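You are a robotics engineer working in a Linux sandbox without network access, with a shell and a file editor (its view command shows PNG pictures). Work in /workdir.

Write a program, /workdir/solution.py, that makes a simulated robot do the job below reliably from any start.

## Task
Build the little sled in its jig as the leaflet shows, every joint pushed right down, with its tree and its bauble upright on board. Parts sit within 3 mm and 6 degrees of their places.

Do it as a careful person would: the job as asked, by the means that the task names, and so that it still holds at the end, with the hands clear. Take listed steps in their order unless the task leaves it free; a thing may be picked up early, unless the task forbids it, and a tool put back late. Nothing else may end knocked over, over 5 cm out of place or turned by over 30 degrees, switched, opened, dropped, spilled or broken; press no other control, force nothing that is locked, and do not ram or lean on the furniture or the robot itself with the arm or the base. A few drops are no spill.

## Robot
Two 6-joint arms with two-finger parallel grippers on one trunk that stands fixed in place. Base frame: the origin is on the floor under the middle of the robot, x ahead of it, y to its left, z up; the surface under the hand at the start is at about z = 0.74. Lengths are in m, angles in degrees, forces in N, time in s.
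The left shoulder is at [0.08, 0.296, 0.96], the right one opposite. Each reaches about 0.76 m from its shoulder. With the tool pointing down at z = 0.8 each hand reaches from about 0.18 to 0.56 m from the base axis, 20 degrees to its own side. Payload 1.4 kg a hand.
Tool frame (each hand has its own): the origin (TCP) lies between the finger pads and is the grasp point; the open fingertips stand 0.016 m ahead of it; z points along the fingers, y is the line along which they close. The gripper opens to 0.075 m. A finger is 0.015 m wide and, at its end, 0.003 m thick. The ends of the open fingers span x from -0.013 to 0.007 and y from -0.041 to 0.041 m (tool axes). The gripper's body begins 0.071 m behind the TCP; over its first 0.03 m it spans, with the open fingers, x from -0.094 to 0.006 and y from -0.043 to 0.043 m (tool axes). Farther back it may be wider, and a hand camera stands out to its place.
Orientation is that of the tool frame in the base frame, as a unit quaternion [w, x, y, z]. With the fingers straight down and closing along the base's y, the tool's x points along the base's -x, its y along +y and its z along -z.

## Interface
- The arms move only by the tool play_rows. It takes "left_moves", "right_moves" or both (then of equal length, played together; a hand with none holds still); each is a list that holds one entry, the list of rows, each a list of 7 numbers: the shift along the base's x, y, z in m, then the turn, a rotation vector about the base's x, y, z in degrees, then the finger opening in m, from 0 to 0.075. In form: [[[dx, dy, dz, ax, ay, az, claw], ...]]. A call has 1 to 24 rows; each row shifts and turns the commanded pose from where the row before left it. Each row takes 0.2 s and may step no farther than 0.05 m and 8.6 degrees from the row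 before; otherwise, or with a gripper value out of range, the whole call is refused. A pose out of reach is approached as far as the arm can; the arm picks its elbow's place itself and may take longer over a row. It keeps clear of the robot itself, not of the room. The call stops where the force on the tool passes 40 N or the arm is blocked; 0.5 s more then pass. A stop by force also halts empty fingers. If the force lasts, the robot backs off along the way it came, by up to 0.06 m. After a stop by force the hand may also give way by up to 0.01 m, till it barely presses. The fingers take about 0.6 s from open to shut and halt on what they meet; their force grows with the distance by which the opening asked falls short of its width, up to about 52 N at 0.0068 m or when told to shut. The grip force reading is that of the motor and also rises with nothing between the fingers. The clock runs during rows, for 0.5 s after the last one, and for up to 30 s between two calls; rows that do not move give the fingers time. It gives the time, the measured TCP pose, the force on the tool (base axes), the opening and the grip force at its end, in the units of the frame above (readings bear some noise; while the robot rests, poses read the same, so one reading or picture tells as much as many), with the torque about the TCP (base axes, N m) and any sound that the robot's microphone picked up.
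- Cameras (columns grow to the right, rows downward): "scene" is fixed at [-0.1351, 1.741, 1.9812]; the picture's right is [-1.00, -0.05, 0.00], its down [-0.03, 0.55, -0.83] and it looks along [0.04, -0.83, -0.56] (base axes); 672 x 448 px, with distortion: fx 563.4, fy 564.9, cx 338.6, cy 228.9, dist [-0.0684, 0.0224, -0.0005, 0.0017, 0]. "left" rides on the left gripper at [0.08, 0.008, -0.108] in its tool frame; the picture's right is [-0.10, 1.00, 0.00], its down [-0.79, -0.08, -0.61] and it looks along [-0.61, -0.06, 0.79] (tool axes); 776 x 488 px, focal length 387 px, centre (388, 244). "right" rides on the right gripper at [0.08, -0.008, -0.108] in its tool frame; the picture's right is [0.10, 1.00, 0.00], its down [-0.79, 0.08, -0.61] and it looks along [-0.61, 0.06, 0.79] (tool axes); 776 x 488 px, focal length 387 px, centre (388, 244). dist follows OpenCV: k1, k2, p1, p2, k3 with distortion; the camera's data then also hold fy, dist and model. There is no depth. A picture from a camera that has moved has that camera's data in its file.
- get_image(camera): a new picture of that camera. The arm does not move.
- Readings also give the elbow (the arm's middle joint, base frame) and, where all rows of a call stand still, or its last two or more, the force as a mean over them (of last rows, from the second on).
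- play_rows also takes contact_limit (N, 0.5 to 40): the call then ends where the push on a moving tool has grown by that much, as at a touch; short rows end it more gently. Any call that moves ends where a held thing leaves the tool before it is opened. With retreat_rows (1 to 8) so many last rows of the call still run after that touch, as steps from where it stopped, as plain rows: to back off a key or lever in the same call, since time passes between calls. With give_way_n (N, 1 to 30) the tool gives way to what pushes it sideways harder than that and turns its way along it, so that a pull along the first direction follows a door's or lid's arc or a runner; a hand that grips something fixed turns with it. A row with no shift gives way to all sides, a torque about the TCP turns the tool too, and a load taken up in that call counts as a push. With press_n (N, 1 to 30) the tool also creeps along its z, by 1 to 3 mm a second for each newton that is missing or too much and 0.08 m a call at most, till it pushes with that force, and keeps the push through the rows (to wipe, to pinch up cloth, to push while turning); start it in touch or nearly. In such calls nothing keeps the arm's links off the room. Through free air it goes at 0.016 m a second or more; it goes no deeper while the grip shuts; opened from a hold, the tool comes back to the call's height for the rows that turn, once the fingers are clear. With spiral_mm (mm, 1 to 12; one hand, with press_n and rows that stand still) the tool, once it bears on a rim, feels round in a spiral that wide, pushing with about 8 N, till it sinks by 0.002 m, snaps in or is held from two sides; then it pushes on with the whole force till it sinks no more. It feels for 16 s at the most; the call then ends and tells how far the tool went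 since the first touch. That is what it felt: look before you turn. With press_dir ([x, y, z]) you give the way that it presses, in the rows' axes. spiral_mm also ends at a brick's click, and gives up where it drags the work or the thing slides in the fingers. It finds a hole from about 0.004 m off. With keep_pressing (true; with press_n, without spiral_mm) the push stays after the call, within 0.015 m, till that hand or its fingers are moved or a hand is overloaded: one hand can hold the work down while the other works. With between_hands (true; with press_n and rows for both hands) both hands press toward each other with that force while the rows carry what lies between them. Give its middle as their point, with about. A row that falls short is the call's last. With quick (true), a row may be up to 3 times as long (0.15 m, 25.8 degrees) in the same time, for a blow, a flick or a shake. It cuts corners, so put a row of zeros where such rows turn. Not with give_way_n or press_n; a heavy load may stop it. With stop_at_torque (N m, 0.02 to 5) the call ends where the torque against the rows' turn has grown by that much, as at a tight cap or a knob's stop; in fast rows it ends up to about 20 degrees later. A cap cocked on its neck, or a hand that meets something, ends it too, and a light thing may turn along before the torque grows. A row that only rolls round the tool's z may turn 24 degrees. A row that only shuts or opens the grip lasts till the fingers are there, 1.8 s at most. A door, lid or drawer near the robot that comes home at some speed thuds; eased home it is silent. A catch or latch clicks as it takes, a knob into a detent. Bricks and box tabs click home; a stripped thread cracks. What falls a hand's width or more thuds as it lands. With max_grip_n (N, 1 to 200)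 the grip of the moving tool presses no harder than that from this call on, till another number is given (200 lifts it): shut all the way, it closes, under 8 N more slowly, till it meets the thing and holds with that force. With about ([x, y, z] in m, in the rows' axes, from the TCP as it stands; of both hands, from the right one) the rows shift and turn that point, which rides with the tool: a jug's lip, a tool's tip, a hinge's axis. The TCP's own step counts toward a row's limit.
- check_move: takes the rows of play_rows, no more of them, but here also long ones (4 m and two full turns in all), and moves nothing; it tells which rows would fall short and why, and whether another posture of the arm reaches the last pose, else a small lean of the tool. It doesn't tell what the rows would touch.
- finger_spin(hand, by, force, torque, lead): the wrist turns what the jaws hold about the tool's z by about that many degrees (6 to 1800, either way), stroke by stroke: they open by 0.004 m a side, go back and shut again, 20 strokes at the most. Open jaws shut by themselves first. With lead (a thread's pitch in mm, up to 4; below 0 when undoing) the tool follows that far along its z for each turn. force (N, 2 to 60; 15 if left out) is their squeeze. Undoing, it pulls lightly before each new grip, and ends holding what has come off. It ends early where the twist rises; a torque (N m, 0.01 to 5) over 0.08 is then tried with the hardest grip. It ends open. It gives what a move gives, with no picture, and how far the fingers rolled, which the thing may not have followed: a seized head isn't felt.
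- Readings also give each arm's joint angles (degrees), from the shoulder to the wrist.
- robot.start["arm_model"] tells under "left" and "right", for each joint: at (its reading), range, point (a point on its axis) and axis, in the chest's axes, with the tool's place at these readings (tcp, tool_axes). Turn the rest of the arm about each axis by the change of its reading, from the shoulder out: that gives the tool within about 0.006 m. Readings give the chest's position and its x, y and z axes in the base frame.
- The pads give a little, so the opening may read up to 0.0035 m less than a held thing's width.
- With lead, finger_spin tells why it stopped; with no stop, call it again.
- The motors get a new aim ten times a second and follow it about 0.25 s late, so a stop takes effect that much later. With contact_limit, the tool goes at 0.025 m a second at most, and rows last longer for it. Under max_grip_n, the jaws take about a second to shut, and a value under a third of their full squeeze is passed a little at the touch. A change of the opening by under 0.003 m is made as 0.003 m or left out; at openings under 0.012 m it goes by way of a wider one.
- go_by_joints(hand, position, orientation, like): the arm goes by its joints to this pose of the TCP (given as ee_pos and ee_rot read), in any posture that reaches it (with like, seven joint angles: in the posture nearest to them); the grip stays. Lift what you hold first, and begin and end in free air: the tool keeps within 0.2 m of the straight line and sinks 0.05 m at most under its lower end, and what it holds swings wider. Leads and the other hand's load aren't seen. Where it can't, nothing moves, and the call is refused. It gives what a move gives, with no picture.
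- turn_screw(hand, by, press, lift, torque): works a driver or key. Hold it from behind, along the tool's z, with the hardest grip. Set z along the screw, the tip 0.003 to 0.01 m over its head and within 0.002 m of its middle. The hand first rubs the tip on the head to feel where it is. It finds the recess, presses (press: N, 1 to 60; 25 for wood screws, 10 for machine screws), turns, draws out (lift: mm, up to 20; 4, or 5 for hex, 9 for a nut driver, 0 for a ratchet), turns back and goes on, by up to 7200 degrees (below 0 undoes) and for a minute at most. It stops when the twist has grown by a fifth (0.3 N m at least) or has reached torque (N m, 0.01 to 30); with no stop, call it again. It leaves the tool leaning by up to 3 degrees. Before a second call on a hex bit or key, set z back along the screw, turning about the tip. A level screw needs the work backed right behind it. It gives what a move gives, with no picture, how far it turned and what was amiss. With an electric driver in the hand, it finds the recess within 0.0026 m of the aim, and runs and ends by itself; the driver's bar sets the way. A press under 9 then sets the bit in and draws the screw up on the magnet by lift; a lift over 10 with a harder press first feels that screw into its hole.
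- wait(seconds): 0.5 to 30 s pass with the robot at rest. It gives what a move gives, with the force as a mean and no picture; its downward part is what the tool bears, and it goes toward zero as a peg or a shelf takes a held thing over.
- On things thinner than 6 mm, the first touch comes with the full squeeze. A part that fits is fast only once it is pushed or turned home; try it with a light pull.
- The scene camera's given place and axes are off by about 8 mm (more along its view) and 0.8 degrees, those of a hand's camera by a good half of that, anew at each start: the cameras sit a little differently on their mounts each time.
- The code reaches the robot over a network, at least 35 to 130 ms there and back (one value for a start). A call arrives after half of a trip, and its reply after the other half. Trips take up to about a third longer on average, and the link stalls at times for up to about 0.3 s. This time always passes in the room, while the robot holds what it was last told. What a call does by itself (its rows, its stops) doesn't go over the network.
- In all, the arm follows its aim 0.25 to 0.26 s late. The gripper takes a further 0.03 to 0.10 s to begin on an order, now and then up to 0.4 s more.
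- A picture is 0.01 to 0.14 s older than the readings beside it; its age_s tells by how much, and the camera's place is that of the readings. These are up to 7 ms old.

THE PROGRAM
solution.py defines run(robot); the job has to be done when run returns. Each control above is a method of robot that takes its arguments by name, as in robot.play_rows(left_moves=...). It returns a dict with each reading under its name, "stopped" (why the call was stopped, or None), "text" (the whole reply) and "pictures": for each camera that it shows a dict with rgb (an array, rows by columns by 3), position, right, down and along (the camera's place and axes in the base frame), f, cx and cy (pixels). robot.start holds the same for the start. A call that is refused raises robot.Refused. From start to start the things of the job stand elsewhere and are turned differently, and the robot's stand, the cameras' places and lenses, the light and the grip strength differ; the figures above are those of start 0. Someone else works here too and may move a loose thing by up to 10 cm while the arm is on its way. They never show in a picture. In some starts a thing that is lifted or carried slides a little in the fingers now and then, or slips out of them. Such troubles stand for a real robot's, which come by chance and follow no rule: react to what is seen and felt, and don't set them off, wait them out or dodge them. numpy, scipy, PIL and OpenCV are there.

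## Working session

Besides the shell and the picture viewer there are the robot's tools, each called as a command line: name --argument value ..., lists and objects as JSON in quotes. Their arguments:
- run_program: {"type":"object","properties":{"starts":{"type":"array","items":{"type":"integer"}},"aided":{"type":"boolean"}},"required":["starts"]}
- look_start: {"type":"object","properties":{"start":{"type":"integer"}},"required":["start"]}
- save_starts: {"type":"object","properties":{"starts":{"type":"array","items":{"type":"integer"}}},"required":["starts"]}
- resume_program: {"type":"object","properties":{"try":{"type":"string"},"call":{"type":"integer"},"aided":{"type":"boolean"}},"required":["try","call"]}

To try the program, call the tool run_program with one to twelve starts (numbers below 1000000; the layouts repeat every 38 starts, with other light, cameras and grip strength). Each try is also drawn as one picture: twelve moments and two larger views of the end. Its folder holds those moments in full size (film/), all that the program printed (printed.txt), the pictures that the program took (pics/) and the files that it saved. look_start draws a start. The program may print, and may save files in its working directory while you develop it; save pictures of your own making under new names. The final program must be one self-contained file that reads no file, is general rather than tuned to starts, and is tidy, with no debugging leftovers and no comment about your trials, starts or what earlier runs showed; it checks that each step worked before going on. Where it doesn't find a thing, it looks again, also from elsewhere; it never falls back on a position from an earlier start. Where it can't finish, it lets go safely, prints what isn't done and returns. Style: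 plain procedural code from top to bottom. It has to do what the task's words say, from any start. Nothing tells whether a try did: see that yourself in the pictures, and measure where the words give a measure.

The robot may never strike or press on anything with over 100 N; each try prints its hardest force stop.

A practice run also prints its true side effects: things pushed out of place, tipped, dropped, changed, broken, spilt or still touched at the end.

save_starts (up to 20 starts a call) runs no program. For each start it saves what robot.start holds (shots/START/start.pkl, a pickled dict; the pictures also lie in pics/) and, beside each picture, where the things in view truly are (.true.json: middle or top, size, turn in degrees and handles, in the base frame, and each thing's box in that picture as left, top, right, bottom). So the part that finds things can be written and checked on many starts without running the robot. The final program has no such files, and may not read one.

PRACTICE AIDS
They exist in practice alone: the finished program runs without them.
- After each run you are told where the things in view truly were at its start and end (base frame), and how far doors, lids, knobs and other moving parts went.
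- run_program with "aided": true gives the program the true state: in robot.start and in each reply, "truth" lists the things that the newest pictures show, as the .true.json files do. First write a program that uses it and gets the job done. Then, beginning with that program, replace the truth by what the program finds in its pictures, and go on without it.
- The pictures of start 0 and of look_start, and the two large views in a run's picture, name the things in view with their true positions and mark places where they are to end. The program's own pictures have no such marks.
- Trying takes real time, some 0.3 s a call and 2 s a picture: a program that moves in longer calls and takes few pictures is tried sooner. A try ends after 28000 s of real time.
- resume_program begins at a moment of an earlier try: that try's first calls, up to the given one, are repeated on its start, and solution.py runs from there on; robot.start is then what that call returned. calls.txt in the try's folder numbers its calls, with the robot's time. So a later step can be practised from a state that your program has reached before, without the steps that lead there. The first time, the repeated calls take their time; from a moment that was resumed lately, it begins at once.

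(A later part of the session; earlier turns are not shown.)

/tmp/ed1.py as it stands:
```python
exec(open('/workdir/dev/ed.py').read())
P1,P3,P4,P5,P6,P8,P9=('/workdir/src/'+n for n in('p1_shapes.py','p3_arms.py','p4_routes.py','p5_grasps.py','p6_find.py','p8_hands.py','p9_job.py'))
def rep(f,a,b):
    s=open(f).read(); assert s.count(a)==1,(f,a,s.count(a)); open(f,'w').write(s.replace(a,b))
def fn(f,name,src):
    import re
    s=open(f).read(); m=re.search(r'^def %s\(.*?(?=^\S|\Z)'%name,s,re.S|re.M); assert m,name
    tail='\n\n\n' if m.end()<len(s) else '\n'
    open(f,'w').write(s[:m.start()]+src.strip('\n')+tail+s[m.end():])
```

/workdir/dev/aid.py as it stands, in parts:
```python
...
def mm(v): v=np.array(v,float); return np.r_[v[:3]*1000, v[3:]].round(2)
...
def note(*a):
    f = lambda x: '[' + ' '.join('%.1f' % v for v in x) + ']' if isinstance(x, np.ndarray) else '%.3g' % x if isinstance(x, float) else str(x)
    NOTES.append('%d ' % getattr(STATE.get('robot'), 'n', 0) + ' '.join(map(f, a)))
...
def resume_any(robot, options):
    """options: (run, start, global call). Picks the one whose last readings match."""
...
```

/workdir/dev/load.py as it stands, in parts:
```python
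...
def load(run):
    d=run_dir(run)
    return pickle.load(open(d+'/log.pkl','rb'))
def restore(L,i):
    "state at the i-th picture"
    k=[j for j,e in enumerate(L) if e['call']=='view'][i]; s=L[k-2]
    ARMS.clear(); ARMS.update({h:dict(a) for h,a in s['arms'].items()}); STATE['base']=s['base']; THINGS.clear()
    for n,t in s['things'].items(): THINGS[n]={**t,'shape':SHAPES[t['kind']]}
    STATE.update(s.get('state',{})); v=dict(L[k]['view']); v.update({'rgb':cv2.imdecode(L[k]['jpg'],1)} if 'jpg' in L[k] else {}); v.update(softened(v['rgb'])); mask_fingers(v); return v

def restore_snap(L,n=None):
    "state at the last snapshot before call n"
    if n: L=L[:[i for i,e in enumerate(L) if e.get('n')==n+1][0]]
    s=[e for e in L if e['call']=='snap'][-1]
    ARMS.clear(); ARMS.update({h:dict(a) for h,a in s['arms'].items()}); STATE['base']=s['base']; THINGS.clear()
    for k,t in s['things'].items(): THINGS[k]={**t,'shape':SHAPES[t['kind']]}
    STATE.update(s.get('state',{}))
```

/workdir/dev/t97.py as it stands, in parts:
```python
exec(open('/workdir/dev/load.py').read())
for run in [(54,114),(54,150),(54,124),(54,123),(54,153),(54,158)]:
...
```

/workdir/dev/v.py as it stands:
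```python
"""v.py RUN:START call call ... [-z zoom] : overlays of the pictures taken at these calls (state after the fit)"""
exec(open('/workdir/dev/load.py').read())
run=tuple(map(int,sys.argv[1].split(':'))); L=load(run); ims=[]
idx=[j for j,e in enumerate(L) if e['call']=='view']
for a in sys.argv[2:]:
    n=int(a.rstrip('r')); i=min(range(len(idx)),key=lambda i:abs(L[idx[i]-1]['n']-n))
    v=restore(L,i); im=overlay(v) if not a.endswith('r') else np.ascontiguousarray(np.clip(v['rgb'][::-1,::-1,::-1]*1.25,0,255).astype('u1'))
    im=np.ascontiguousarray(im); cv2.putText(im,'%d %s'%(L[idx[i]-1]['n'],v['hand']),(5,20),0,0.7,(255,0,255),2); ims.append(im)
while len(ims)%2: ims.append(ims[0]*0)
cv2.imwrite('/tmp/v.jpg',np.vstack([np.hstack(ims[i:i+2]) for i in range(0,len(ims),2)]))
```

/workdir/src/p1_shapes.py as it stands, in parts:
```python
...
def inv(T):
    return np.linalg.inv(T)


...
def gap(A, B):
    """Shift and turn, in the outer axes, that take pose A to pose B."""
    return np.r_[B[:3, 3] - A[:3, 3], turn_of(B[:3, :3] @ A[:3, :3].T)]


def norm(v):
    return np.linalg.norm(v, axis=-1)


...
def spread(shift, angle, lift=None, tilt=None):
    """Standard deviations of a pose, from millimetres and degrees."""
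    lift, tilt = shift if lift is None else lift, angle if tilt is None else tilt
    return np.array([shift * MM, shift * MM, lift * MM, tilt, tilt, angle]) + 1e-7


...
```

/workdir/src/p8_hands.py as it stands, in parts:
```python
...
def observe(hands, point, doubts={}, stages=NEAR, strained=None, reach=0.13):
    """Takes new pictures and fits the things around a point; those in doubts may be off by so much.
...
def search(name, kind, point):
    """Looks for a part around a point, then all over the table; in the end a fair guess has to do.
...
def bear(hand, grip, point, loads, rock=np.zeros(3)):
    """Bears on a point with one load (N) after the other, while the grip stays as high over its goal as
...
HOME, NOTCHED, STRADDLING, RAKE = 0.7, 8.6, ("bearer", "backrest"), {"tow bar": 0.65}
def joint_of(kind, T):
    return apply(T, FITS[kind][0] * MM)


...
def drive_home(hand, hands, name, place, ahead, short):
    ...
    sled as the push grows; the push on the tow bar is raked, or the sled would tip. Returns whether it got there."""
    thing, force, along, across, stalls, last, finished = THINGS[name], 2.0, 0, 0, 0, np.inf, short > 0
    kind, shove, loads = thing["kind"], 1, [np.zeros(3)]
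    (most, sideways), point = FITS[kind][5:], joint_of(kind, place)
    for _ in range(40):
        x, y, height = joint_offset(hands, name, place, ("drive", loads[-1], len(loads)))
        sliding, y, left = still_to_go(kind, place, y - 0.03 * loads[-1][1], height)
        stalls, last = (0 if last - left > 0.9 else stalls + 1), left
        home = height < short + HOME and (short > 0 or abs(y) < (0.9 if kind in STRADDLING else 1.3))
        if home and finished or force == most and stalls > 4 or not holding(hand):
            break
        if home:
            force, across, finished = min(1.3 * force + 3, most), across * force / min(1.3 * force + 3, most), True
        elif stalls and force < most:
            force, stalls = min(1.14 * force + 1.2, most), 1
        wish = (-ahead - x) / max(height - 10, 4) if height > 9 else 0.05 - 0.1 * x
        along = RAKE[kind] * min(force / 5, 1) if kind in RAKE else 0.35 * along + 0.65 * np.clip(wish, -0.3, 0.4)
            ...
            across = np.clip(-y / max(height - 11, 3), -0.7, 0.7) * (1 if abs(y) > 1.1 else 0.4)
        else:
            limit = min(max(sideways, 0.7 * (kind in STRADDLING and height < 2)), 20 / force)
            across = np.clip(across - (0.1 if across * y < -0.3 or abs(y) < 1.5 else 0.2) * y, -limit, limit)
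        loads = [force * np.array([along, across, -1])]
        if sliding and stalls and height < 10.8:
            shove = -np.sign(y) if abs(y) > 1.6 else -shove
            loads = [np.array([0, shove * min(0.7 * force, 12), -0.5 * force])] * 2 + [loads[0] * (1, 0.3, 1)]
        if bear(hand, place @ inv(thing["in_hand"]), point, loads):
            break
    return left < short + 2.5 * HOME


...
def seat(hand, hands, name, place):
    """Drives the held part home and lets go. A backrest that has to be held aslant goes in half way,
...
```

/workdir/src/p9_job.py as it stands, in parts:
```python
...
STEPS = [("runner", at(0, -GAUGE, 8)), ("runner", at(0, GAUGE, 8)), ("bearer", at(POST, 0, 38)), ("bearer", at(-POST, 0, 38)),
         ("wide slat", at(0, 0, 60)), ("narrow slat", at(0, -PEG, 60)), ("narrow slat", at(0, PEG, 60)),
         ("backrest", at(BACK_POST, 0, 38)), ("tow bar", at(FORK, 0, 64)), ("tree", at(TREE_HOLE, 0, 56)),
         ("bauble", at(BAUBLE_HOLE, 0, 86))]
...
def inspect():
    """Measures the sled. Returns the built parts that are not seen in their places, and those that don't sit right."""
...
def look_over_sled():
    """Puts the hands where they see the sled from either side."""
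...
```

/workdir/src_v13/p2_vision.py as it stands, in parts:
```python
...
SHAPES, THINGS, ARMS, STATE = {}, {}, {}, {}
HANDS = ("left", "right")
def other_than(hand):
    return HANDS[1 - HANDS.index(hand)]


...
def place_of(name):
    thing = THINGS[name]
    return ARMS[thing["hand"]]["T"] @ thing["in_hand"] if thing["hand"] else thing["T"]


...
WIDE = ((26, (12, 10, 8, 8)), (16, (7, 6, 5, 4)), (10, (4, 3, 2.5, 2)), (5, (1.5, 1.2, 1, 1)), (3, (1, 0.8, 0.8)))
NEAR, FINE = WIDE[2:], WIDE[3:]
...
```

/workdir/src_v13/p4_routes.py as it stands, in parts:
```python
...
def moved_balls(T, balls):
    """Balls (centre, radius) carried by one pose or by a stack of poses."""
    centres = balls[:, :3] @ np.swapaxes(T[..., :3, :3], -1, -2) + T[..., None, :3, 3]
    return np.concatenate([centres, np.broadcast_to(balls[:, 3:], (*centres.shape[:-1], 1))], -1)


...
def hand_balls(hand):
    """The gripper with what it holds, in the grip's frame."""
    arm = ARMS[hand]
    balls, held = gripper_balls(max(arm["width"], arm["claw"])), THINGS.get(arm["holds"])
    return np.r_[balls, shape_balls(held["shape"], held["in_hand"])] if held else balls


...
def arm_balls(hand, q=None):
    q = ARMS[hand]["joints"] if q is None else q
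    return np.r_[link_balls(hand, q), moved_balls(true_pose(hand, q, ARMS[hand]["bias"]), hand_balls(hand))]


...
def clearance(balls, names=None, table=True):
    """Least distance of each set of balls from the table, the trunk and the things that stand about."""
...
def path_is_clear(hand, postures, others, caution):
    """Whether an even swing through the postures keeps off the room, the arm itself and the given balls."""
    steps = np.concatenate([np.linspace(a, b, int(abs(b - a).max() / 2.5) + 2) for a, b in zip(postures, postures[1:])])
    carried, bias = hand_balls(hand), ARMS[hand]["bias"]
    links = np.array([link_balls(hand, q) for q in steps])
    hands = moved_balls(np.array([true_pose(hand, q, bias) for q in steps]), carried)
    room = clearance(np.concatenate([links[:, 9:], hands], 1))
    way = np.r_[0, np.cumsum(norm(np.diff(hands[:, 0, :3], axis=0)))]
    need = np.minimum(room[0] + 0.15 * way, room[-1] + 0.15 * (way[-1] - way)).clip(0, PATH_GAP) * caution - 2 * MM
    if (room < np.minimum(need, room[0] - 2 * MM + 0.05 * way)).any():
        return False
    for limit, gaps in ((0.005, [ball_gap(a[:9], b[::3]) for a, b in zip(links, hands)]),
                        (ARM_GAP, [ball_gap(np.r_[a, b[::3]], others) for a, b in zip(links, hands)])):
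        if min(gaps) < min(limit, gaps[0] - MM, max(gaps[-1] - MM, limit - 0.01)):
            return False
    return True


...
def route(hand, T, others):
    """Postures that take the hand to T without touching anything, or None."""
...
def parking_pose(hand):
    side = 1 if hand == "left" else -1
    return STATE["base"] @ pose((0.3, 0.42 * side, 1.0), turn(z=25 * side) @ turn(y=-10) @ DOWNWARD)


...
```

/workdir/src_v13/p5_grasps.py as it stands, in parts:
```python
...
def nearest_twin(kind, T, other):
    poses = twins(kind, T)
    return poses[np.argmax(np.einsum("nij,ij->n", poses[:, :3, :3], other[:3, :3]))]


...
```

```bash
cd /workdir; cat > /tmp/d.py <<'E'
exec(open('/workdir/dev/load.py').read())
L=load((55,171))
idx=[j for j,e in enumerate(L) if e['call']=='view']; ns=[L[j-1]['n'] for j in idx]
place=dict(STEPS)['tree']
for doubt,stages in ((spread(1,2),NEAR),(spread(1,3),WIDE[1:])):
  ih=None
  for n in range(844,881,3):
    i=ns.index(n); v2=restore(L,i+1); v1=restore(L,i)
    vs={v['hand']:v for v in (v1,v2)}
    for h,v in vs.items(): v['joints']=ARMS[h]['joints']
    look=lambda h: vs[h]
    if ih is not None: THINGS['tree']['in_hand']=ih
    r=observe(HANDS,joint_of('tree',place),{'tree':doubt},stages,'right'); ih=THINGS['tree']['in_hand']
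    g=mm(gap(nearest_twin('tree',place,place_of('tree')),place_of('tree')))
    print(n,'tree',g.round(1),round(float(r['tree']),2))
E
python3 /tmp/d.py; grep -n "^def spread" -A5 src/*.py; grep -n '"tree"' src/p1_shapes.py; grep -n "def tree" -A16 src/p1_shapes.py
```

```text
844 tree [-0.5 -0.6  7.9 -1.   0.7  0.7] 0.73
847 tree [-0.6 -0.4  7.8 -0.8  0.8  0.4] 0.74
850 tree [-0.7  0.1  7.7 -1.2  1.4  0.4] 0.62
853 tree [-0.8 -0.1  7.8 -1.1  1.2  0.4] 0.6
856 tree [-0.9  0.4  7.4 -1.3  1.3 -0. ] 0.58
859 tree [-0.5  1.2  7.1 -2.   0.8 -0.4] 0.41
862 tree [-2.3  1.4  5.5 -1.6  0.2  0.1] 0.33
865 tree [-4.2  1.   4.3 -1.5  2.8  0.6] 0.27
868 tree [-2.9 -0.7  1.9 -3.3  3.2 -0. ] 0.25
871 tree [-3.8 -0.8  2.6 -3.5  3.5  0.3] 0.25
874 tree [-6.8  0.8  2.4 -2.8  4.5  1.3] 0.27
877 tree [-8.2  0.9 -1.5 -3.1  3.6  1.8] 0.25
880 tree [-8.8  0.9 -3.6 -3.9  2.   2.2] 0.24
844 tree [-0.6 -0.6  7.9 -1.   0.7  0.6] 0.73
847 tree [-0.6 -0.5  7.8 -0.9  0.9  0.2] 0.74
850 tree [-0.8  0.   7.6 -1.3  1.6  0.1] 0.64
853 tree [-0.9 -0.   7.7 -1.2  1.4  0.1] 0.59
856 tree [-0.7  0.1  7.3 -1.5  1.5 -0.3] 0.59
859 tree [-0.3  0.8  6.9 -2.5  1.4 -0.6] 0.42
862 tree [-1.2  0.7  6.2 -2.  -0.7 -0.9] 0.39
865 tree [-1.9  1.4  6.  -2.1  0.9 -0.6] 0.36
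868 tree [-1.  -1.4  2.9 -6.1  4.3 -1.1] 0.25
871 tree [  0.6  -2.8   3.8 -10.    4.4  -2.2] 0.31
874 tree [-3.3 -1.4  2.  -9.7  9.5 -1.5] 0.3
877 tree [ -7.4  -2.7  -1.9 -12.2  13.5  -1.8] 0.47
880 tree [ -8.2  -3.   -2.8 -11.7  14.9  -3.5] 0.34
src/p1_shapes.py:83:def spread(shift, angle, lift=None, tilt=None):
src/p1_shapes.py-84-    """Standard deviations of a pose, from millimetres and degrees."""
src/p1_shapes.py-85-    lift, tilt = shift if lift is None else lift, angle if tilt is None else tilt
src/p1_shapes.py-86-    return np.array([shift * MM, shift * MM, lift * MM, tilt, tilt, angle]) + 1e-7
src/p1_shapes.py-87-
src/p1_shapes.py-88-
267:        "tree": joined(cone(0, 10, 3, 3, PLY, ends=(0,)), cone(10, 22, 10.5, 10.5, BURNT, ends=(0,)),
```

```bash
cd /workdir; for r in 054_start114 054_start153 055_start174 055_start172 055_start168; do echo == $r; awk '/tree plan/{p=1} p&&/drive|feel/{print} p&&/ sled /{exit}' runs/$r/notes.txt | cut -c1-75 ; done
```

```text
== 054_start114
826    feel [0.0 0.0 1.5] [-0.2 0.6 8.9] [0.1 -0.0 0.1] [0.5 -0.2 0.4] [0.8
828    drive [0.0 0.0 0.0] 1 [-0.0 1.0 9.0] [0.0 -0.1 -0.2] [0.6 -0.3 0.3] 
831    drive [0.1 -0.2 -2.0] 1 [-0.2 0.5 9.2] [-0.1 -0.3 -0.2] [0.6 -0.3 0.
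834    drive [0.1 -0.5 -3.5] 1 [0.2 0.2 9.1] [0.2 -0.7 -0.3] [0.7 -0.4 0.3]
837    drive [-0.1 -0.9 -5.2] 1 [0.3 0.3 9.5] [-0.0 -0.3 -0.2] [0.7 -0.5 0.
840    drive [-0.4 -1.4 -7.1] 1 [0.0 0.7 8.6] [0.3 0.1 -0.2] [0.8 -0.5 0.1]
843    drive [0.1 -1.4 -7.1] 1 [-0.0 0.6 8.2] [-0.2 -0.2 -0.2] [0.7 -0.4 0.
846    drive [0.4 -1.9 -9.3] 1 [-0.0 0.0 6.4] [-0.5 0.1 0.1] [0.6 -0.4 0.3]
849    drive [0.4 -1.9 -9.3] 1 [-0.0 0.1 4.9] [-0.7 0.5 0.1] [0.5 -0.4 0.3]
852    drive [0.5 -1.9 -9.3] 1 [-0.3 -0.1 3.0] [-0.6 0.4 0.0] [0.5 -0.5 0.3
855    drive [0.6 -1.8 -9.3] 1 [-0.2 -0.1 2.0] [-0.6 0.3 0.1] [0.5 -0.5 0.3
858    drive [0.6 -1.7 -9.3] 1 [-0.2 0.6 1.3] [-0.3 0.4 0.0] [0.5 -0.5 0.3]
861    drive [0.8 -2.4 -11.8] 1 [-0.4 1.1 1.4] [0.6 -0.0 -0.1] [0.5 -0.6 0.
864    drive [1.2 -2.9 -14.6] 1 [-0.7 1.8 1.4] [0.8 -0.2 0.1] [0.5 -0.8 0.7
867    drive [1.9 -3.6 -17.9] 1 [-0.2 0.8 0.3] [1.1 -1.1 -0.3] [0.6 -0.9 0.
870    drive [1.7 -4.0 -20.0] 1 [-0.4 1.5 1.0] [1.1 -0.4 -0.1] [0.7 -0.9 0.
873    drive [1.7 -4.0 -20.0] 1 [-0.2 1.6 1.1] [0.8 -0.5 -0.1] [0.7 -0.8 0.
876    drive [1.5 -4.0 -20.0] 1 [-0.5 1.6 1.1] [0.8 -0.5 -0.1] [0.7 -0.8 0.
879    drive [1.8 -4.0 -20.0] 1 [-0.5 1.7 1.1] [0.8 -0.4 -0.0] [0.7 -0.8 0.
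882    drive [1.9 -4.0 -20.0] 1 [-0.4 1.3 0.8] [1.2 -0.3 -0.2] [0.8 -0.9 0.
== 054_start153
672    feel [0.0 0.0 1.5] [0.0 0.8 9.2] [-0.0 0.1 0.2] [-0.5 -0.2 0.5] [0.1
674    drive [0.0 0.0 0.0] 1 [-0.4 0.8 9.1] [-0.0 0.2 0.1] [-0.5 -0.2 0.5] 
677    drive [0.1 -0.2 -2.0] 1 [-0.5 0.8 9.0] [-0.4 1.0 0.1] [-0.5 -0.2 0.4
680    drive [0.3 -0.6 -3.5] 1 [-0.5 0.8 8.7] [-0.4 0.9 -0.1] [-0.3 -0.3 0.
683    drive [0.5 -1.0 -5.2] 1 [-1.1 0.1 8.0] [-0.1 0.9 -0.4] [-0.4 -0.3 0.
686    drive [1.0 -1.4 -7.1] 1 [-1.0 0.2 8.2] [0.5 0.7 -0.6] [-0.6 0.3 1.2]
689    drive [1.3 -1.9 -9.3] 1 [-1.1 -0.2 4.5] [-0.2 0.4 -0.3] [-0.5 -0.3 0
692    drive [1.4 -1.7 -9.3] 1 [-0.9 -0.1 1.4] [-0.2 0.1 -0.6] [-0.2 -1.1 -
695    drive [1.4 -1.7 -9.3] 1 [-1.0 -0.3 0.9] [-0.5 0.6 -0.7] [-0.1 -1.2 -
698    drive [1.7 -1.8 -11.8] 1 [-1.0 -0.3 1.1] [-0.6 0.5 -0.7] [-0.1 -1.1 
701    drive [2.2 -1.8 -14.6] 1 [-1.4 1.2 1.6] [0.5 1.0 -0.5] [-0.2 -0.8 -0
704    drive [3.1 -3.6 -17.9] 1 [-1.8 -2.1 -2.1] [-1.0 0.8 -0.3] [-0.1 -0.9
707    drive [3.8 3.6 -17.9] 1 [-1.8 1.8 0.1] [1.5 0.8 -0.4] [-0.3 -0.2 0.1
710    drive [4.5 -2.7 -20.0] 1 [-1.2 -1.9 -3.0] [-1.2 0.5 0.0] [-0.3 -0.4 
713    drive [3.8 4.0 -20.0] 1 [-2.0 3.0 0.1] [2.1 0.5 -0.7] [-0.3 0.2 0.0]
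716    drive [4.6 -4.0 -20.0] 1 [-0.3 0.2 -0.9] [-0.1 -0.1 -0.1] [-0.2 -0.3
719    drive [2.6 -4.0 -20.0] 1 [-0.6 0.7 -1.2] [0.7 0.6 -0.2] [-0.1 -0.5 0
== 055_start174
993    feel [0.0 0.0 1.5] [-0.0 0.5 8.2] [0.1 0.2 0.1] [-0.0 0.1 0.5] [0.6 
995    drive [0.0 0.0 0.0] 1 [-0.2 0.4 8.1] [-0.1 0.5 -0.0] [-0.0 0.1 0.5] 
998    drive [0.1 -0.1 -2.0] 1 [-0.2 0.4 8.0] [0.1 0.3 -0.0] [0.0 0.1 0.4] 
1001    drive [0.2 -0.3 -3.5] 1 [-0.0 0.5 7.8] [0.0 0.3 -0.1] [0.1 0.1 0.3]
1004    drive [0.3 -0.7 -5.2] 1 [0.8 0.3 7.1] [-0.1 0.5 -0.1] [0.8 0.1 0.3]
1007    drive [0.0 -1.2 -7.1] 1 [1.2 -0.0 6.9] [-0.4 0.6 -0.3] [0.2 0.0 0.3
1010    drive [-0.4 -1.6 -9.3] 1 [0.3 -0.6 5.1] [-0.6 0.4 -0.1] [0.8 -0.1 0
1013    drive [0.0 -1.1 -9.3] 1 [0.5 -0.6 4.7] [-0.6 0.5 -0.1] [1.3 -0.2 0.
1016    drive [-0.0 -0.7 -11.8] 1 [-0.2 -0.6 0.2] [-0.5 0.6 -0.2] [0.7 -0.2
1019    drive [0.8 0.4 -18.3] 1 [-0.0 -0.5 0.4] [-0.5 1.0 -0.1] [0.7 -1.1 -
== 055_start172
703    feel [0.0 0.0 1.5] [-1.0 0.9 12.0] [-0.1 0.1 0.7] [0.2 -2.7 2.0] [-0
706    feel [0.0 0.0 1.5] [-1.8 2.5 10.6] [0.1 0.1 0.5] [-0.4 -0.6 1.1] [-0
709    feel [0.3 -0.4 2.7] [-1.7 2.5 10.4] [0.2 0.1 0.4] [-0.5 -0.6 1.1] [-
712    feel [0.5 -0.8 3.9] [-1.8 2.1 10.1] [0.1 -0.0 0.6] [-0.4 -0.7 1.1] [
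715    feel [0.8 -1.1 4.0] [-1.4 2.4 9.9] [0.7 -0.5 0.5] [-0.3 -0.7 1.0] [-
718    feel [1.0 -1.6 4.0] [-1.2 2.2 9.7] [0.4 -0.2 0.6] [-0.2 -0.8 1.1] [-
721    feel [1.2 -1.9 4.0] [-0.9 2.1 9.6] [0.2 -0.2 0.4] [-0.1 -1.3 0.3] [-
724    feel [1.3 -2.0 4.0] [-0.8 2.0 9.4] [0.3 -0.0 0.6] [0.1 -0.8 1.2] [-0
727    feel [1.4 -2.0 4.0] [-0.9 1.9 9.2] [0.5 -0.2 0.5] [0.1 -0.8 1.3] [-0
730    feel [1.6 -2.0 4.0] [-0.9 2.5 9.1] [0.5 -0.1 0.4] [-0.2 -1.4 0.8] [0
733    feel [1.8 -2.0 4.0] [-0.8 2.6 8.8] [0.5 -0.1 0.3] [-0.2 -1.6 0.5] [0
736    feel [1.9 -2.0 4.0] [-0.7 2.8 8.8] [0.7 -0.4 0.7] [-0.3 -2.0 0.0] [0
738    drive [0.0 0.0 0.0] 1 [-0.1 -2.0 8.8] [0.6 -0.3 0.4] [-0.3 -2.1 -0.1
741    drive [0.1 0.4 -2.0] 1 [-0.1 -0.1 8.6] [0.0 0.2 0.4] [-0.4 -2.0 -0.1
744    drive [0.2 0.7 -3.5] 1 [-0.9 1.0 9.3] [-0.3 0.5 0.2] [-0.4 -1.9 0.1]
747    drive [0.8 0.5 -5.2] 1 [-0.4 -1.0 9.0] [0.0 0.3 0.4] [-0.5 -1.9 -0.2
750    drive [0.8 1.4 -7.1] 1 [-0.8 2.3 9.6] [-0.3 0.4 0.1] [0.1 -2.1 -0.7]
753    drive [1.6 -1.9 -9.3] 1 [-0.6 0.8 9.3] [-0.8 0.7 0.1] [0.2 -2.1 -0.3
756    drive [1.8 -2.4 -11.8] 1 [-1.1 -0.6 7.0] [-1.1 0.7 0.0] [-0.0 -2.5 -
759    drive [1.9 -1.7 -11.8] 1 [-1.0 -0.6 5.2] [-1.4 0.8 0.3] [0.1 -2.5 -0
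762    drive [1.8 -1.0 -11.8] 1 [-0.5 -0.7 6.1] [-1.6 0.6 0.3] [0.4 -2.5 -0
765    drive [1.7 -0.3 -14.6] 1 [0.1 0.4 6.7] [0.1 -0.6 0.1] [0.7 -2.5 -0.8
768    drive [1.2 -1.1 -17.9] 1 [-0.7 1.4 5.7] [0.3 -0.6 -0.1] [0.9 -2.5 -0
771    drive [1.8 -3.6 -17.9] 1 [-0.6 1.1 5.5] [0.4 -0.6 0.0] [1.1 -2.7 -0.
774    drive [2.1 -4.0 -20.0] 1 [-1.0 0.1 3.6] [-0.7 -0.4 0.3] [0.3 -2.4 -0
777    drive [2.7 -4.0 -20.0] 1 [-1.1 -0.5 3.3] [-0.6 -0.3 0.3] [0.1 -2.4 -
780    drive [3.1 -3.3 -20.0] 1 [-1.2 -1.4 2.6] [-0.6 -0.3 0.3] [-0.2 -2.3 
783    drive [3.2 -0.7 -20.0] 1 [-0.8 0.1 4.9] [-0.9 0.2 0.4] [0.6 -2.4 -0.
786    drive [2.9 -0.9 -20.0] 1 [-1.2 1.3 2.6] [-0.4 0.1 0.4] [-0.3 -2.1 -0
789    drive [3.3 -3.6 -20.0] 1 [-1.3 -1.2 1.5] [-0.4 -0.1 0.6] [-1.2 -2.2 
792    drive [3.5 -1.3 -20.0] 1 [-0.3 1.8 5.1] [0.8 -0.3 0.2] [0.2 -2.5 -1.
795    drive [2.3 -4.0 -20.0] 1 [-1.2 0.2 2.0] [-0.1 -0.0 0.6] [-0.4 -2.0 -
798    drive [3.0 -4.0 -20.0] 1 [-1.1 0.1 1.8] [-0.0 -0.1 0.5] [-0.6 -2.0 -
801    drive [3.2 -4.0 -20.0] 1 [-0.9 -0.3 1.4] [0.1 -0.2 0.5] [-0.3 -2.2 -
804    drive [3.0 -3.7 -20.0] 1 [-1.1 -0.4 1.7] [-0.1 -0.1 0.4] [-0.3 -2.1 
807    drive [3.2 -3.1 -20.0] 1 [-1.3 0.0 3.5] [-0.8 0.1 0.4] [-0.1 -1.5 0.
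810    drive [3.5 -3.4 -20.0] 1 [-1.1 0.7 3.9] [-0.8 0.0 0.4] [-0.1 -1.4 0.
== 055_start168
674    feel [0.0 0.0 1.5] [-0.4 0.5 8.7] [-0.6 0.3 0.3] [-0.1 -0.1 -0.0] [-
676    drive [0.0 0.0 0.0] 1 [-0.7 0.0 8.6] [-1.0 0.7 0.2] [-0.1 -0.1 -0.0]
679    drive [0.2 -0.0 -2.0] 1 [-0.8 -0.3 8.5] [-0.5 0.0 0.2] [-0.1 -0.3 0.
682    drive [0.4 0.1 -3.5] 1 [-0.8 -0.4 8.4] [-0.5 -0.0 0.2] [-0.1 -0.4 0.
685    drive [0.6 0.3 -5.2] 1 [-0.8 -0.4 8.3] [-0.4 -0.0 -0.1] [-0.1 -0.4 0
688    drive [0.9 0.8 -7.1] 1 [-0.6 -0.4 8.0] [-0.4 0.1 -0.1] [-0.1 -0.4 0.
691    drive [1.0 1.4 -9.3] 1 [-0.3 -0.4 7.2] [-0.3 -0.0 -0.1] [-0.0 -0.4 0
694    drive [1.1 2.3 -11.8] 1 [1.2 3.5 7.1] [-0.7 0.4 0.2] [0.9 -1.1 -1.1]
697    drive [-0.2 -2.9 -14.6] 1 [-1.1 -2.2 0.5] [-0.3 0.2 0.1] [0.1 -2.7 -
700    drive [1.4 2.9 -14.6] 1 [-1.1 2.4 1.0] [-1.0 0.8 -0.2] [0.9 -1.9 -0.
703    drive [2.5 -3.6 -17.9] 1 [-0.4 -1.0 0.8] [-0.8 0.6 -0.1] [0.2 -2.4 -
706    drive [2.2 -2.2 -20.0] 1 [-0.1 -1.7 -0.5] [-0.6 0.3 0.2] [-0.4 -2.3 
709    drive [1.5 4.0 -20.0] 1 [-1.1 3.3 4.2] [0.3 -0.1 0.4] [1.3 -2.7 -2.0
712    drive [2.6 -4.0 -20.0] 1 [-0.3 -1.9 -0.3] [-0.5 0.0 0.2] [-0.5 -2.3 
715    drive [1.9 3.3 -20.0] 1 [-1.2 2.6 4.0] [0.2 0.0 0.5] [1.4 -2.6 -1.9]
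718    drive [2.9 -4.0 -20.0] 1 [-0.4 -2.2 -0.2] [-0.6 0.2 0.3] [-0.4 -2.2 
721    drive [2.2 4.0 -20.0] 1 [-1.3 2.6 4.4] [0.1 0.2 0.4] [1.3 -2.8 -2.2]
724    drive [3.1 -4.0 -20.0] 1 [-0.3 -2.2 -0.2] [-0.6 0.3 0.3] [-0.3 -2.3 
727    drive [2.2 4.0 -20.0] 1 [-1.5 2.8 4.4] [0.3 0.1 0.5] [1.1 -2.7 -1.9]
730    drive [3.3 -4.0 -20.0] 1 [-0.4 -2.3 -0.1] [-0.4 0.2 0.2] [-0.3 -2.2 
733    drive [2.3 4.0 -20.0] 1 [-1.2 2.3 4.5] [0.5 -0.1 0.3] [1.1 -2.6 -1.7
736    drive [3.0 -4.0 -20.0] 1 [-0.4 -2.6 0.1] [-0.4 0.1 0.2] [-0.3 -2.2 -
739    drive [2.2 4.0 -20.0] 1 [-1.5 2.5 4.7] [0.5 -0.1 0.4] [1.1 -2.7 -1.8
742    drive [3.4 -4.0 -20.0] 1 [-0.3 -2.5 0.0] [-0.5 0.1 0.3] [-0.3 -2.2 -
745    drive [2.3 4.0 -20.0] 1 [-1.6 2.3 4.7] [0.4 -0.0 0.5] [1.0 -2.6 -1.9
748    drive [3.6 -4.0 -20.0] 1 [-0.3 -2.5 0.1] [-0.4 0.1 0.3] [-0.3 -2.1 -
751    drive [2.3 4.0 -20.0] 1 [-1.4 2.1 4.7] [0.7 -0.2 0.5] [1.2 -2.7 -2.1
754    drive [3.2 -4.0 -20.0] 1 [-0.3 -2.6 0.1] [-0.4 0.1 0.2] [-0.3 -2.1 -
757    drive [2.2 4.0 -20.0] 1 [-1.1 2.1 4.4] [0.5 -0.1 0.3] [1.3 -2.5 -1.6
760    drive [2.9 -4.0 -20.0] 1 [-0.3 -2.6 0.1] [-0.4 0.1 0.3] [-0.3 -2.1 -
763    drive [2.1 4.0 -20.0] 1 [-1.4 2.1 4.8] [0.4 -0.2 0.5] [1.0 -2.6 -1.9
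766    drive [3.2 -3.8 -20.0] 1 [-0.2 -2.5 0.0] [-0.5 0.1 0.4] [-0.3 -2.2 -
769    drive [2.0 4.0 -20.0] 1 [-1.5 2.5 4.8] [0.3 0.0 0.6] [1.0 -2.6 -1.8]
772    drive [3.3 -4.0 -20.0] 1 [-0.2 -2.6 -0.0] [-0.5 0.1 0.4] [-0.3 -2.2 
775    drive [2.1 4.0 -20.0] 1 [-1.3 2.2 4.8] [0.5 -0.2 0.6] [0.9 -2.4 -1.5
778    drive [3.1 -4.0 -20.0] 1 [-0.2 -2.6 0.0] [-0.5 0.1 0.4] [-0.3 -2.1 -
781    drive [2.1 4.0 -20.0] 1 [-1.2 2.3 4.8] [0.4 -0.1 0.6] [0.8 -2.5 -1.7
784    drive [2.9 -4.0 -20.0] 1 [-0.2 -2.5 -0.1] [-0.2 -0.1 0.4] [-0.3 -2.1
787    drive [1.9 4.0 -20.0] 1 [-1.1 2.5 4.6] [0.5 -0.2 0.6] [0.9 -2.5 -1.6
790    drive [2.8 -4.0 -20.0] 1 [-0.0 -2.3 -0.2] [-0.3 -0.0 0.4] [-0.2 -2.2
793    drive [1.6 4.0 -20.0] 1 [-1.7 2.4 4.7] [0.5 -0.1 0.6] [0.8 -2.3 -1.3
```

```bash
cd /workdir; cat /tmp/c.py; python3 /tmp/c.py 055_start168 674 730 tree | head -40; python3 /tmp/c.py 055_start171 840 890 tree | head -30
```

```text
import pickle,sys
run,a,b,nm=sys.argv[1],int(sys.argv[2]),int(sys.argv[3]),sys.argv[4]
L=pickle.load(open('runs/%s/log.pkl'%run,'rb'))
last=None
for e in L:
    if e.get('n') and a<=e['n']<=b:
        t=e['r'].get('truth')
        if t:
            s=' '.join('(%d %d %d|%s %s)'%(*[round(1000*v) for v in x['centre']],x.get('tilt'),x.get('yaw')) for x in (t['things'] if isinstance(t,dict) else t) if nm in x['name'])
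            if s!=last: print(e['n'],s, e['r'].get('right_ee_pos'), e['r'].get('right_width'))
            last=s
674 (442 131 842|1 -111.0) None None
677 (441 130 842|0 -111.0) [0.441, 0.1334, 0.84] 0.026
686 (442 130 842|0 -111.0) [0.4407, 0.1327, 0.8383] 0.026
689 (442 130 841|0 -111.0) [0.4404, 0.1328, 0.8369] 0.026
692 (444 133 840|6 -111.0) [0.4407, 0.1351, 0.8349] 0.026
695 (441 128 834|3 -111.0) [0.4383, 0.1271, 0.8265] 0.026
698 (442 129 833|0 -111.0) [0.4376, 0.1334, 0.8274] 0.026
700 (442 130 833|0 -111.0) None None
701 (442 129 833|0 -111.0) [0.4396, 0.1264, 0.8243] 0.026
707 (442 130 833|0 -111.0) [0.4371, 0.1334, 0.8255] 0.026
710 (442 129 833|1 -111.0) [0.4386, 0.125, 0.8217] 0.026
713 (442 129 833|0 -111.0) [0.4374, 0.1325, 0.8248] 0.0266
840 (393 182 846|2 -29.0) None None
841 (392 180 841|2 -28.0) [0.3695, 0.192, 0.8634] 0.0259
846 (392 181 841|2 -28.0) [0.3696, 0.1918, 0.8626] 0.026
849 (393 181 841|3 -28.0) [0.3686, 0.1921, 0.8621] 0.026
855 (393 182 841|3 -28.0) [0.3669, 0.191, 0.8599] 0.026
858 (395 183 839|8 -28.0) [0.3669, 0.1913, 0.8564] 0.026
861 (395 183 839|7 -28.0) [0.3646, 0.1896, 0.8527] 0.026
864 (396 183 838|9 -28.0) [0.3657, 0.1885, 0.8515] 0.026
867 (400 181 837|14 -28.0) [0.3682, 0.1871, 0.8489] 0.0256
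879 (400 182 837|14 -28.0) [0.3647, 0.1851, 0.8375] 0.0255
882 (398 179 837|10 -25.0) [0.3702, 0.188, 0.8567] 0.0255
885 (398 179 838|10 -25.0) [0.3683, 0.1866, 0.8852] 0.0375
```

```bash
cd /workdir; python3 dev/v.py 055:168 707 708 710 711
```

```text
(no output)
```

View /tmp/v.jpg

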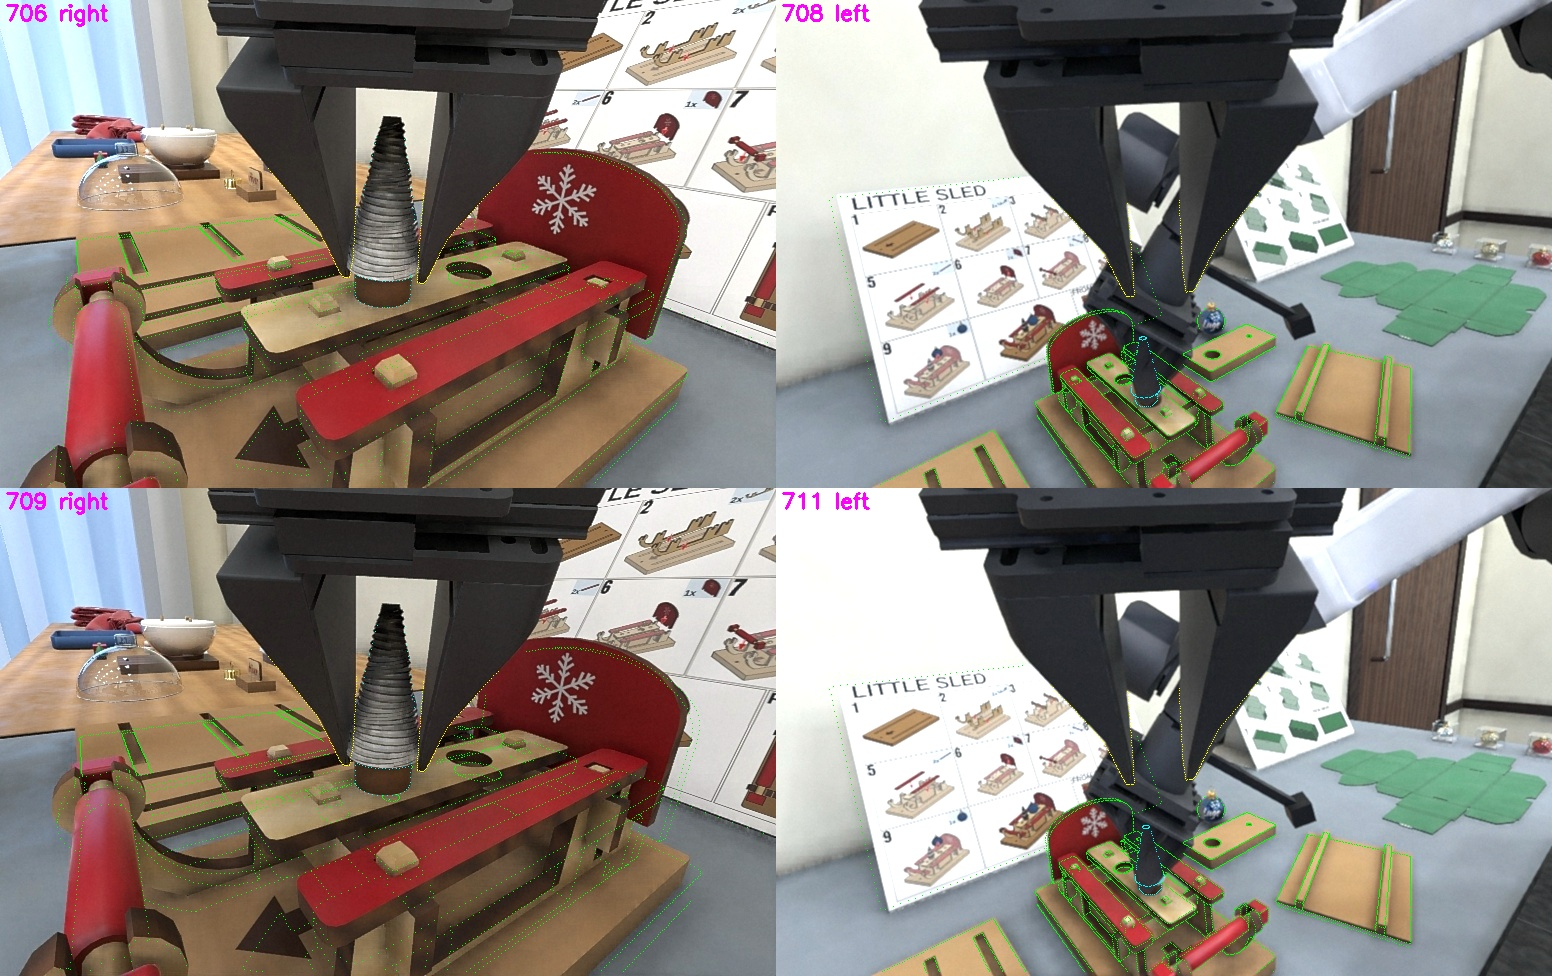

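```bash
cd /workdir; rm -rf src_v14; cp -r src src_v14; cat > /tmp/e.py <<'E'
exec(open('/tmp/ed1.py').read())
rep(P4,'''    steps = np.concatenate([np.linspace(a, b, int(abs(b - a).max() / 2.5) + 2) for a, b in zip(postures, postures[1:])])
    carried, bias''','''    knots = np.r_[0, np.cumsum(abs(np.diff(postures, axis=0)).max(1) + 1e-6)]
    close = np.arange(0, min(8, knots[-1]), 0.4)
    samples = np.unique(np.r_[np.arange(0, knots[-1], 2.5), knots, close, knots[-1] - close])
    steps = np.array([np.interp(samples, knots, angles) for angles in np.transpose(postures)]).T
    carried, bias''')
rep(P8,'''        home = height < short + HOME and (short > 0 or abs(y) < (0.9 if kind in STRADDLING else 1.3))''',
'''        home = height < short + HOME and (short > 0 or kind == "tree" or abs(y) < (0.9 if kind in STRADDLING else 1.3))''')
rep(P8,'''        if bear(hand, place @ inv(thing["in_hand"]), point, loads):
            break
    return left''','''        if kind == "tree":
            loads = [np.r_[np.clip([-0.5 * x, -0.5 * y], -1, 1), -push] for push in [force] * 4 + [2]]
        if bear(hand, place @ inv(thing["in_hand"]), point, loads):
            break
    return left''')
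E
python3 /tmp/e.py; ls exp; cat exp/$(ls -t exp | head -1); grep -l resume_any exp/* | tail -3 | xargs tail -n 12
```

```text
brace.py
e1.py
e10.py
e11.py
e12.py
e13.py
e14.py
e15.py
e16.py
e17.py
e18.py
e19.py
e2.py
e20.py
e21.py
e22.py
e23.py
e24.py
e25.py
e26.py
e27.py
e28.py
e29.py
e3.py
e4.py
e5.py
e6.py
e7.py
e8.py
e9.py
lib.py
old_nudge.py
press_old.py
res.py
sv.py
def go(robot):
    set_up(robot); STATE['built']={}; hand='left'; arm=ARMS[hand]; out=[]
    def cmd(q,rest=1,n=1):
        q0=joints_for(hand,arm['aim'])[0]
        play(hand,[joint_frames(hand,q0+(q-q0)*(i+1)/n)[-1] for i in range(n)],rest=rest); return joints_for(hand,arm['read'])[0]
    for base in (np.array([25.,50,-49,30,0,20]),np.array([25.,25,-5,30,0,20])):
        q0=joints_for(hand,arm['aim'])[0]; cmd(base,3,14)
        for j in (1,2,3):
            q=base.copy(); cmd(q,3)
            for k,step in enumerate([0.15]*14+[-0.15]*20+[0.5]*6+[-0.5]*4):
                q[j]+=step; a=cmd(q); b=a
                if k%4==0: take_readings(robot.wait(seconds=1.5)); b=joints_for(hand,arm['read'])[0]
                out.append((base[2],j,q-base,a-base,b-base))
    pickle.dump(out,open('out.pkl','wb'))
==> exp/e21.py <==
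        bear(hand,G(-2,0),point,np.r_[ratio*F,-F]); j=state('F%.1f %.2f %.2f'%(F,*ratio),hands,hand,name,place,point)
        ratio[1]=np.clip(ratio[1]-(0.25 if F<5 else 0.1)*j[1],-0.9,0.9); tries+=1
        ratio[0]=np.clip((-1.0-j[0])/max(j[2]-11,3),-0.4,0.4) if j[2]>8 else 0.05
        if j[2]<0.5: break
        if (abs(j[1])<1.2 or tries>2) and last-j[2]<1: F=min(F*1.12+0.8,22); tries=0
        last=j[2]
    keep('loaded')
    for k in range(3):
        ratio*=0.4; F*=0.6
        bear(hand,G(0,0),point,np.r_[ratio*F,-F]); j=state('F%.1f %.2f %.2f'%(F,*ratio),hands,hand,name,place,point)
    let_go(hand); STATE['built'][name]=at(POST,0,38); inspect()
    keep('end')

==> exp/e22.py <==
        if stalls and F>4: loads=[np.r_[rx*F,-np.sign(j[1])*min(0.75*F,10),-F]]*2+loads
        bear2(hand,G(-2,0),point,loads); j=state('F%.1f %.2f %.2f %d'%(F,rx,ry,len(loads)),hands,hand,name,place,point)
        if j[2]<0.6: break
        stalls=0 if last-j[2]>1 else stalls+1
        if stalls: F=min(F*1.12+0.8,22)
        last=j[2]
    keep('loaded')
    for k in range(2):
        bear2(hand,G(0,0),point,[np.r_[0,-np.sign(j[1])*min(0.75*F,10),-F]]); j=state('F%.1f straight'%F,hands,hand,name,place,point)
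        bear2(hand,G(0,0),point,[np.r_[0,0,-F]]); j=state('F%.1f'%F,hands,hand,name,place,point)
    let_go(hand); STATE['built'][name]=at(POST,0,38); state('end',hands,hand,name,place,point)
    keep('end')

==> exp/e24.py <==
def go(robot):
    resume_any(robot, [(41,11,926)])
    hand='right'; name='tree'; arm=ARMS[hand]; thing=THINGS[name]
    place=nearest_twin('tree',at(TREE_HOLE,0,55),place_of(name)); point=place[:3,3]
    for F in (8,10,12,14,16,18):
        bear(hand,place@inv(thing['in_hand']),point,[np.r_[0,0,-F]])
        j=joint_offset(HANDS,name,place,(F,arm['force'],mm(twist_of(arm['T']))[:3],arm['width']*1000))
        if j[2]<0.7: break
    keep('tree')
    let_go(hand); observe(HANDS,point,{name:spread(3,2)},WIDE); note(mm(gap(place,THINGS[name]['T']))); keep('after')
```

```bash
cd /workdir; cat > exp/e30.py <<'E'
def go(robot):
    resume_any(robot, [(55,171,843),(55,168,674),(55,172,736)])
    hand=THINGS['tree']['hand']; name='tree'
    place=nearest_twin('tree',dict(STEPS)['tree'],place_of(name))
    seat(hand,HANDS,name,place); STATE['built'][name]=dict(STEPS)['tree']
    inspect(); look_over_sled(); inspect(); note('FIN')
E
python3 build.py dev/aid.py exp/e30.py
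cat > /tmp/d.py <<'E'
exec(open('/workdir/dev/load.py').read())
new=path_is_clear
src=open('/workdir/src_v14/p4_routes.py').read(); import re
exec(re.search(r'^def path_is_clear.*?(?=^\S)',src,re.S|re.M)[0]); old=path_is_clear
tot=0
for st in (171,168,174):
    L=load((55,st))
    for i,e in enumerate(L):
        if e['call']=='play_rows' and L[i-1]['call'] in('snap',) or e['call']=='play_rows' and L[i-1]['call']=='view':
            h='left' if 'left_moves' in e['kw'] else 'right'; rows=np.array(e['kw'][h+'_moves'][0])
            if len(rows)>=8 and norm(rows[:,:3]).sum()>0.1 or e['n']==890:
                if e['n']==890: h='right'
                restore_snap(L,e['n']-1); 
                if clearance(moved_balls(ARMS[h]['T'],hand_balls(h)))>0.02: continue
                out=[]
                for f in (old,new):
                    path_is_clear=f; t=time.time(); w=route(h,parking_pose(h),arm_balls(other_than(h))); out+=[w and len(w),round(time.time()-t,2)]
                print(st,e['n'],h,round(1000*clearance(moved_balls(ARMS[h]['T'],hand_balls(h))),1),out)
E
python3 /tmp/d.py
```

```text
2460 lines
undefined: []
unused: 
171 204 left -1.0 [1, 0.03, 1, 0.06]
171 207 left -0.5 [1, 0.03, 1, 0.06]
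171 228 left -1.4 [2, 0.05, 2, 0.11]
171 297 left -1.3 [1, 0.03, 2, 0.1]
171 300 left -1.3 [1, 0.03, 2, 0.1]
171 324 left -1.5 [1, 0.03, 2, 0.1]
171 882 right -3.7 [2, 0.11, 2, 0.22]
171 890 right 1.0 [2, 0.1, 2, 0.19]
168 279 left -1.5 [1, 0.03, 2, 0.1]
168 533 left -1.0 [2, 0.1, 2, 0.18]
168 551 left -2.0 [1, 0.04, 2, 0.13]
168 795 right -2.6 [1, 0.04, 2, 0.17]
174 215 left -2.2 [1, 0.03, 2, 0.1]
174 221 left -2.0 [1, 0.03, 2, 0.09]
174 224 left -2.7 [1, 0.02, 1, 0.05]
174 227 left -2.0 [1, 0.02, 2, 0.09]
174 230 left -1.7 [1, 0.02, 2, 0.09]
174 233 left -1.8 [1, 0.02, 2, 0.09]
174 236 left -1.3 [1, 0.03, 2, 0.09]
174 308 left -4.5 [1, 0.03, 1, 0.06]
174 311 left -3.5 [1, 0.03, 1, 0.06]
174 314 left -1.5 [1, 0.03, 1, 0.06]
174 359 left -2.5 [1, 0.04, 1, 0.07]
174 365 left -2.1 [1, 0.04, 1, 0.07]
174 368 left -1.8 [1, 0.04, 1, 0.07]
174 371 left -1.8 [1, 0.04, 1, 0.07]
174 374 left -1.4 [1, 0.04, 1, 0.07]
174 377 left -2.3 [1, 0.04, 1, 0.07]
174 380 left -1.7 [1, 0.04, 1, 0.07]
174 383 left -3.6 [1, 0.04, 1, 0.07]
174 386 left -2.5 [1, 0.04, 1, 0.07]
174 389 left -1.3 [1, 0.04, 1, 0.07]
174 467 left -1.3 [1, 0.03, 2, 0.1]
174 535 left -2.0 [1, 0.03, 1, 0.05]
174 538 left -1.3 [1, 0.03, 1, 0.05]
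174 541 left -1.4 [1, 0.03, 1, 0.05]
174 547 left -2.4 [1, 0.03, 1, 0.05]
174 559 left -1.4 [1, 0.03, 1, 0.05]
174 823 left -1.3 [1, 0.05, 1, 0.08]
174 886 left -1.1 [1, 0.02, 1, 0.05]
174 1020 right -1.9 [1, 0.04, 2, 0.17]
```

resume_program --try "055_start171" --call 843 --aided true

```text
start 171: the program ran to its end; ended at 1015 s after 45 calls; force stops 0; side effects: none; picture: runs/056_start171/film.png
truly, at the start (base frame, m): sled runner middle [0.343, 0.326, 0.778], turned -80.0 degrees; sled runner middle [0.351, 0.281, 0.778], turned -80.0 degrees; cross bearer middle [0.555, 0.323, 0.756], turned -73.0 degrees; cross bearer middle [0.324, 0.405, 0.76], turned -80.0 degrees; backrest middle [0.403, 0.419, 0.784], turned -80.0 degrees; narrow slat middle [0.298, 0.013, 0.756], turned -89.0 degrees; narrow slat middle [0.301, -0.107, 0.756], turned -89.0 degrees; wide slat middle [0.3, -0.047, 0.756], turned -89.0 degrees; tow bar middle [0.652, -0.071, 0.748], turned -163.0 degrees; small bauble middle [0.473, 0.084, 0.772], turned -69.0 degrees; mini yarn tree middle [0.573, -0.041, 0.75], turned -108.0 degrees; slat rest middle [0.3, -0.047, 0.746], turned -89.0 degrees; slotted rack middle [0.346, 0.367, 0.745], turned -80.0 degrees; ornament rack middle [0.476, -0.061, 0.748], turned -95.0 degrees; green mailer left inner wall middle [0.325, -0.276, 0.741], turned to -0.0 degrees (shut 90.0, open 0.0); green mailer left wall top middle [0.325, -0.31, 0.741], turned to -0.0 degrees (shut 90.0, open 0.0)
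truly, at the end (base frame, m): sled runner middle [0.407, 0.22, 0.782], turned -90.0 degrees; sled runner middle [0.407, 0.14, 0.782], turned -90.0 degrees; cross bearer middle [0.472, 0.18, 0.794], turned 90.0 degrees; cross bearer middle [0.367, 0.18, 0.794], turned 90.0 degrees; backrest middle [0.509, 0.18, 0.818], turned -90.0 degrees; narrow slat middle [0.42, 0.138, 0.803], turned -90.0 degrees; narrow slat middle [0.42, 0.222, 0.803], turned -90.0 degrees; wide slat middle [0.42, 0.18, 0.803], turned -90.0 degrees; tow bar middle [0.305, 0.18, 0.804], turned -90.0 degrees; small bauble middle [0.473, 0.084, 0.772], turned -69.0 degrees; mini yarn tree middle [0.392, 0.18, 0.834], turned -27.0 degrees; slotted rack middle [0.345, 0.367, 0.745], turned -80.0 degrees; ornament rack middle [0.476, -0.061, 0.748], turned -95.0 degrees; slat rest middle [0.3, -0.047, 0.746], turned -89.0 degrees; leaflet middle [0.727, 0.189, 0.873], turned -88.0 degrees; green mailer left inner wall middle [0.324, -0.276, 0.742], turned to -0.0 degrees (shut 90.0, open 0.0)
truly, parts that move: green mailer left inner wall turns from 90 (shut) to 0 (open) degrees: -0 at the start, -0 to -0 on the way, -0 at the end; green mailer left wall top turns from 90 (shut) to 0 (open) degrees: -0 at the start, -0 to -0 on the way, -0 at the end; green mailer left outer wall turns from 90 (shut) to 0 (open) degrees: -0 at the start, -0 to -0 on the way, 0 at the end; green mailer left front ear turns from 90 (shut) to 0 (open) degrees: -0 at the start, -0 to -0 on the way, 0 at the end; green mailer front wall turns from 90 (shut) to 0 (open) degrees: -0 at the start, -0 to -0 on the way, 0 at the end; green mailer left back ear turns from 90 (shut) to 0 (open) degrees: 0 at the start, -0.1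 to 0 on the way, -0 at the end; green mailer left lid wing turns from 90 (shut) to 0 (open) degrees: 0 at the start, 0 to 0 on the way, 0 at the end; green mailer back wall turns from 90 (shut) to 0 (open) degrees: -0 at the start, -0 to -0 on the way, -0 at the end
resumed (55, 171) 843 miss 0.0005
```

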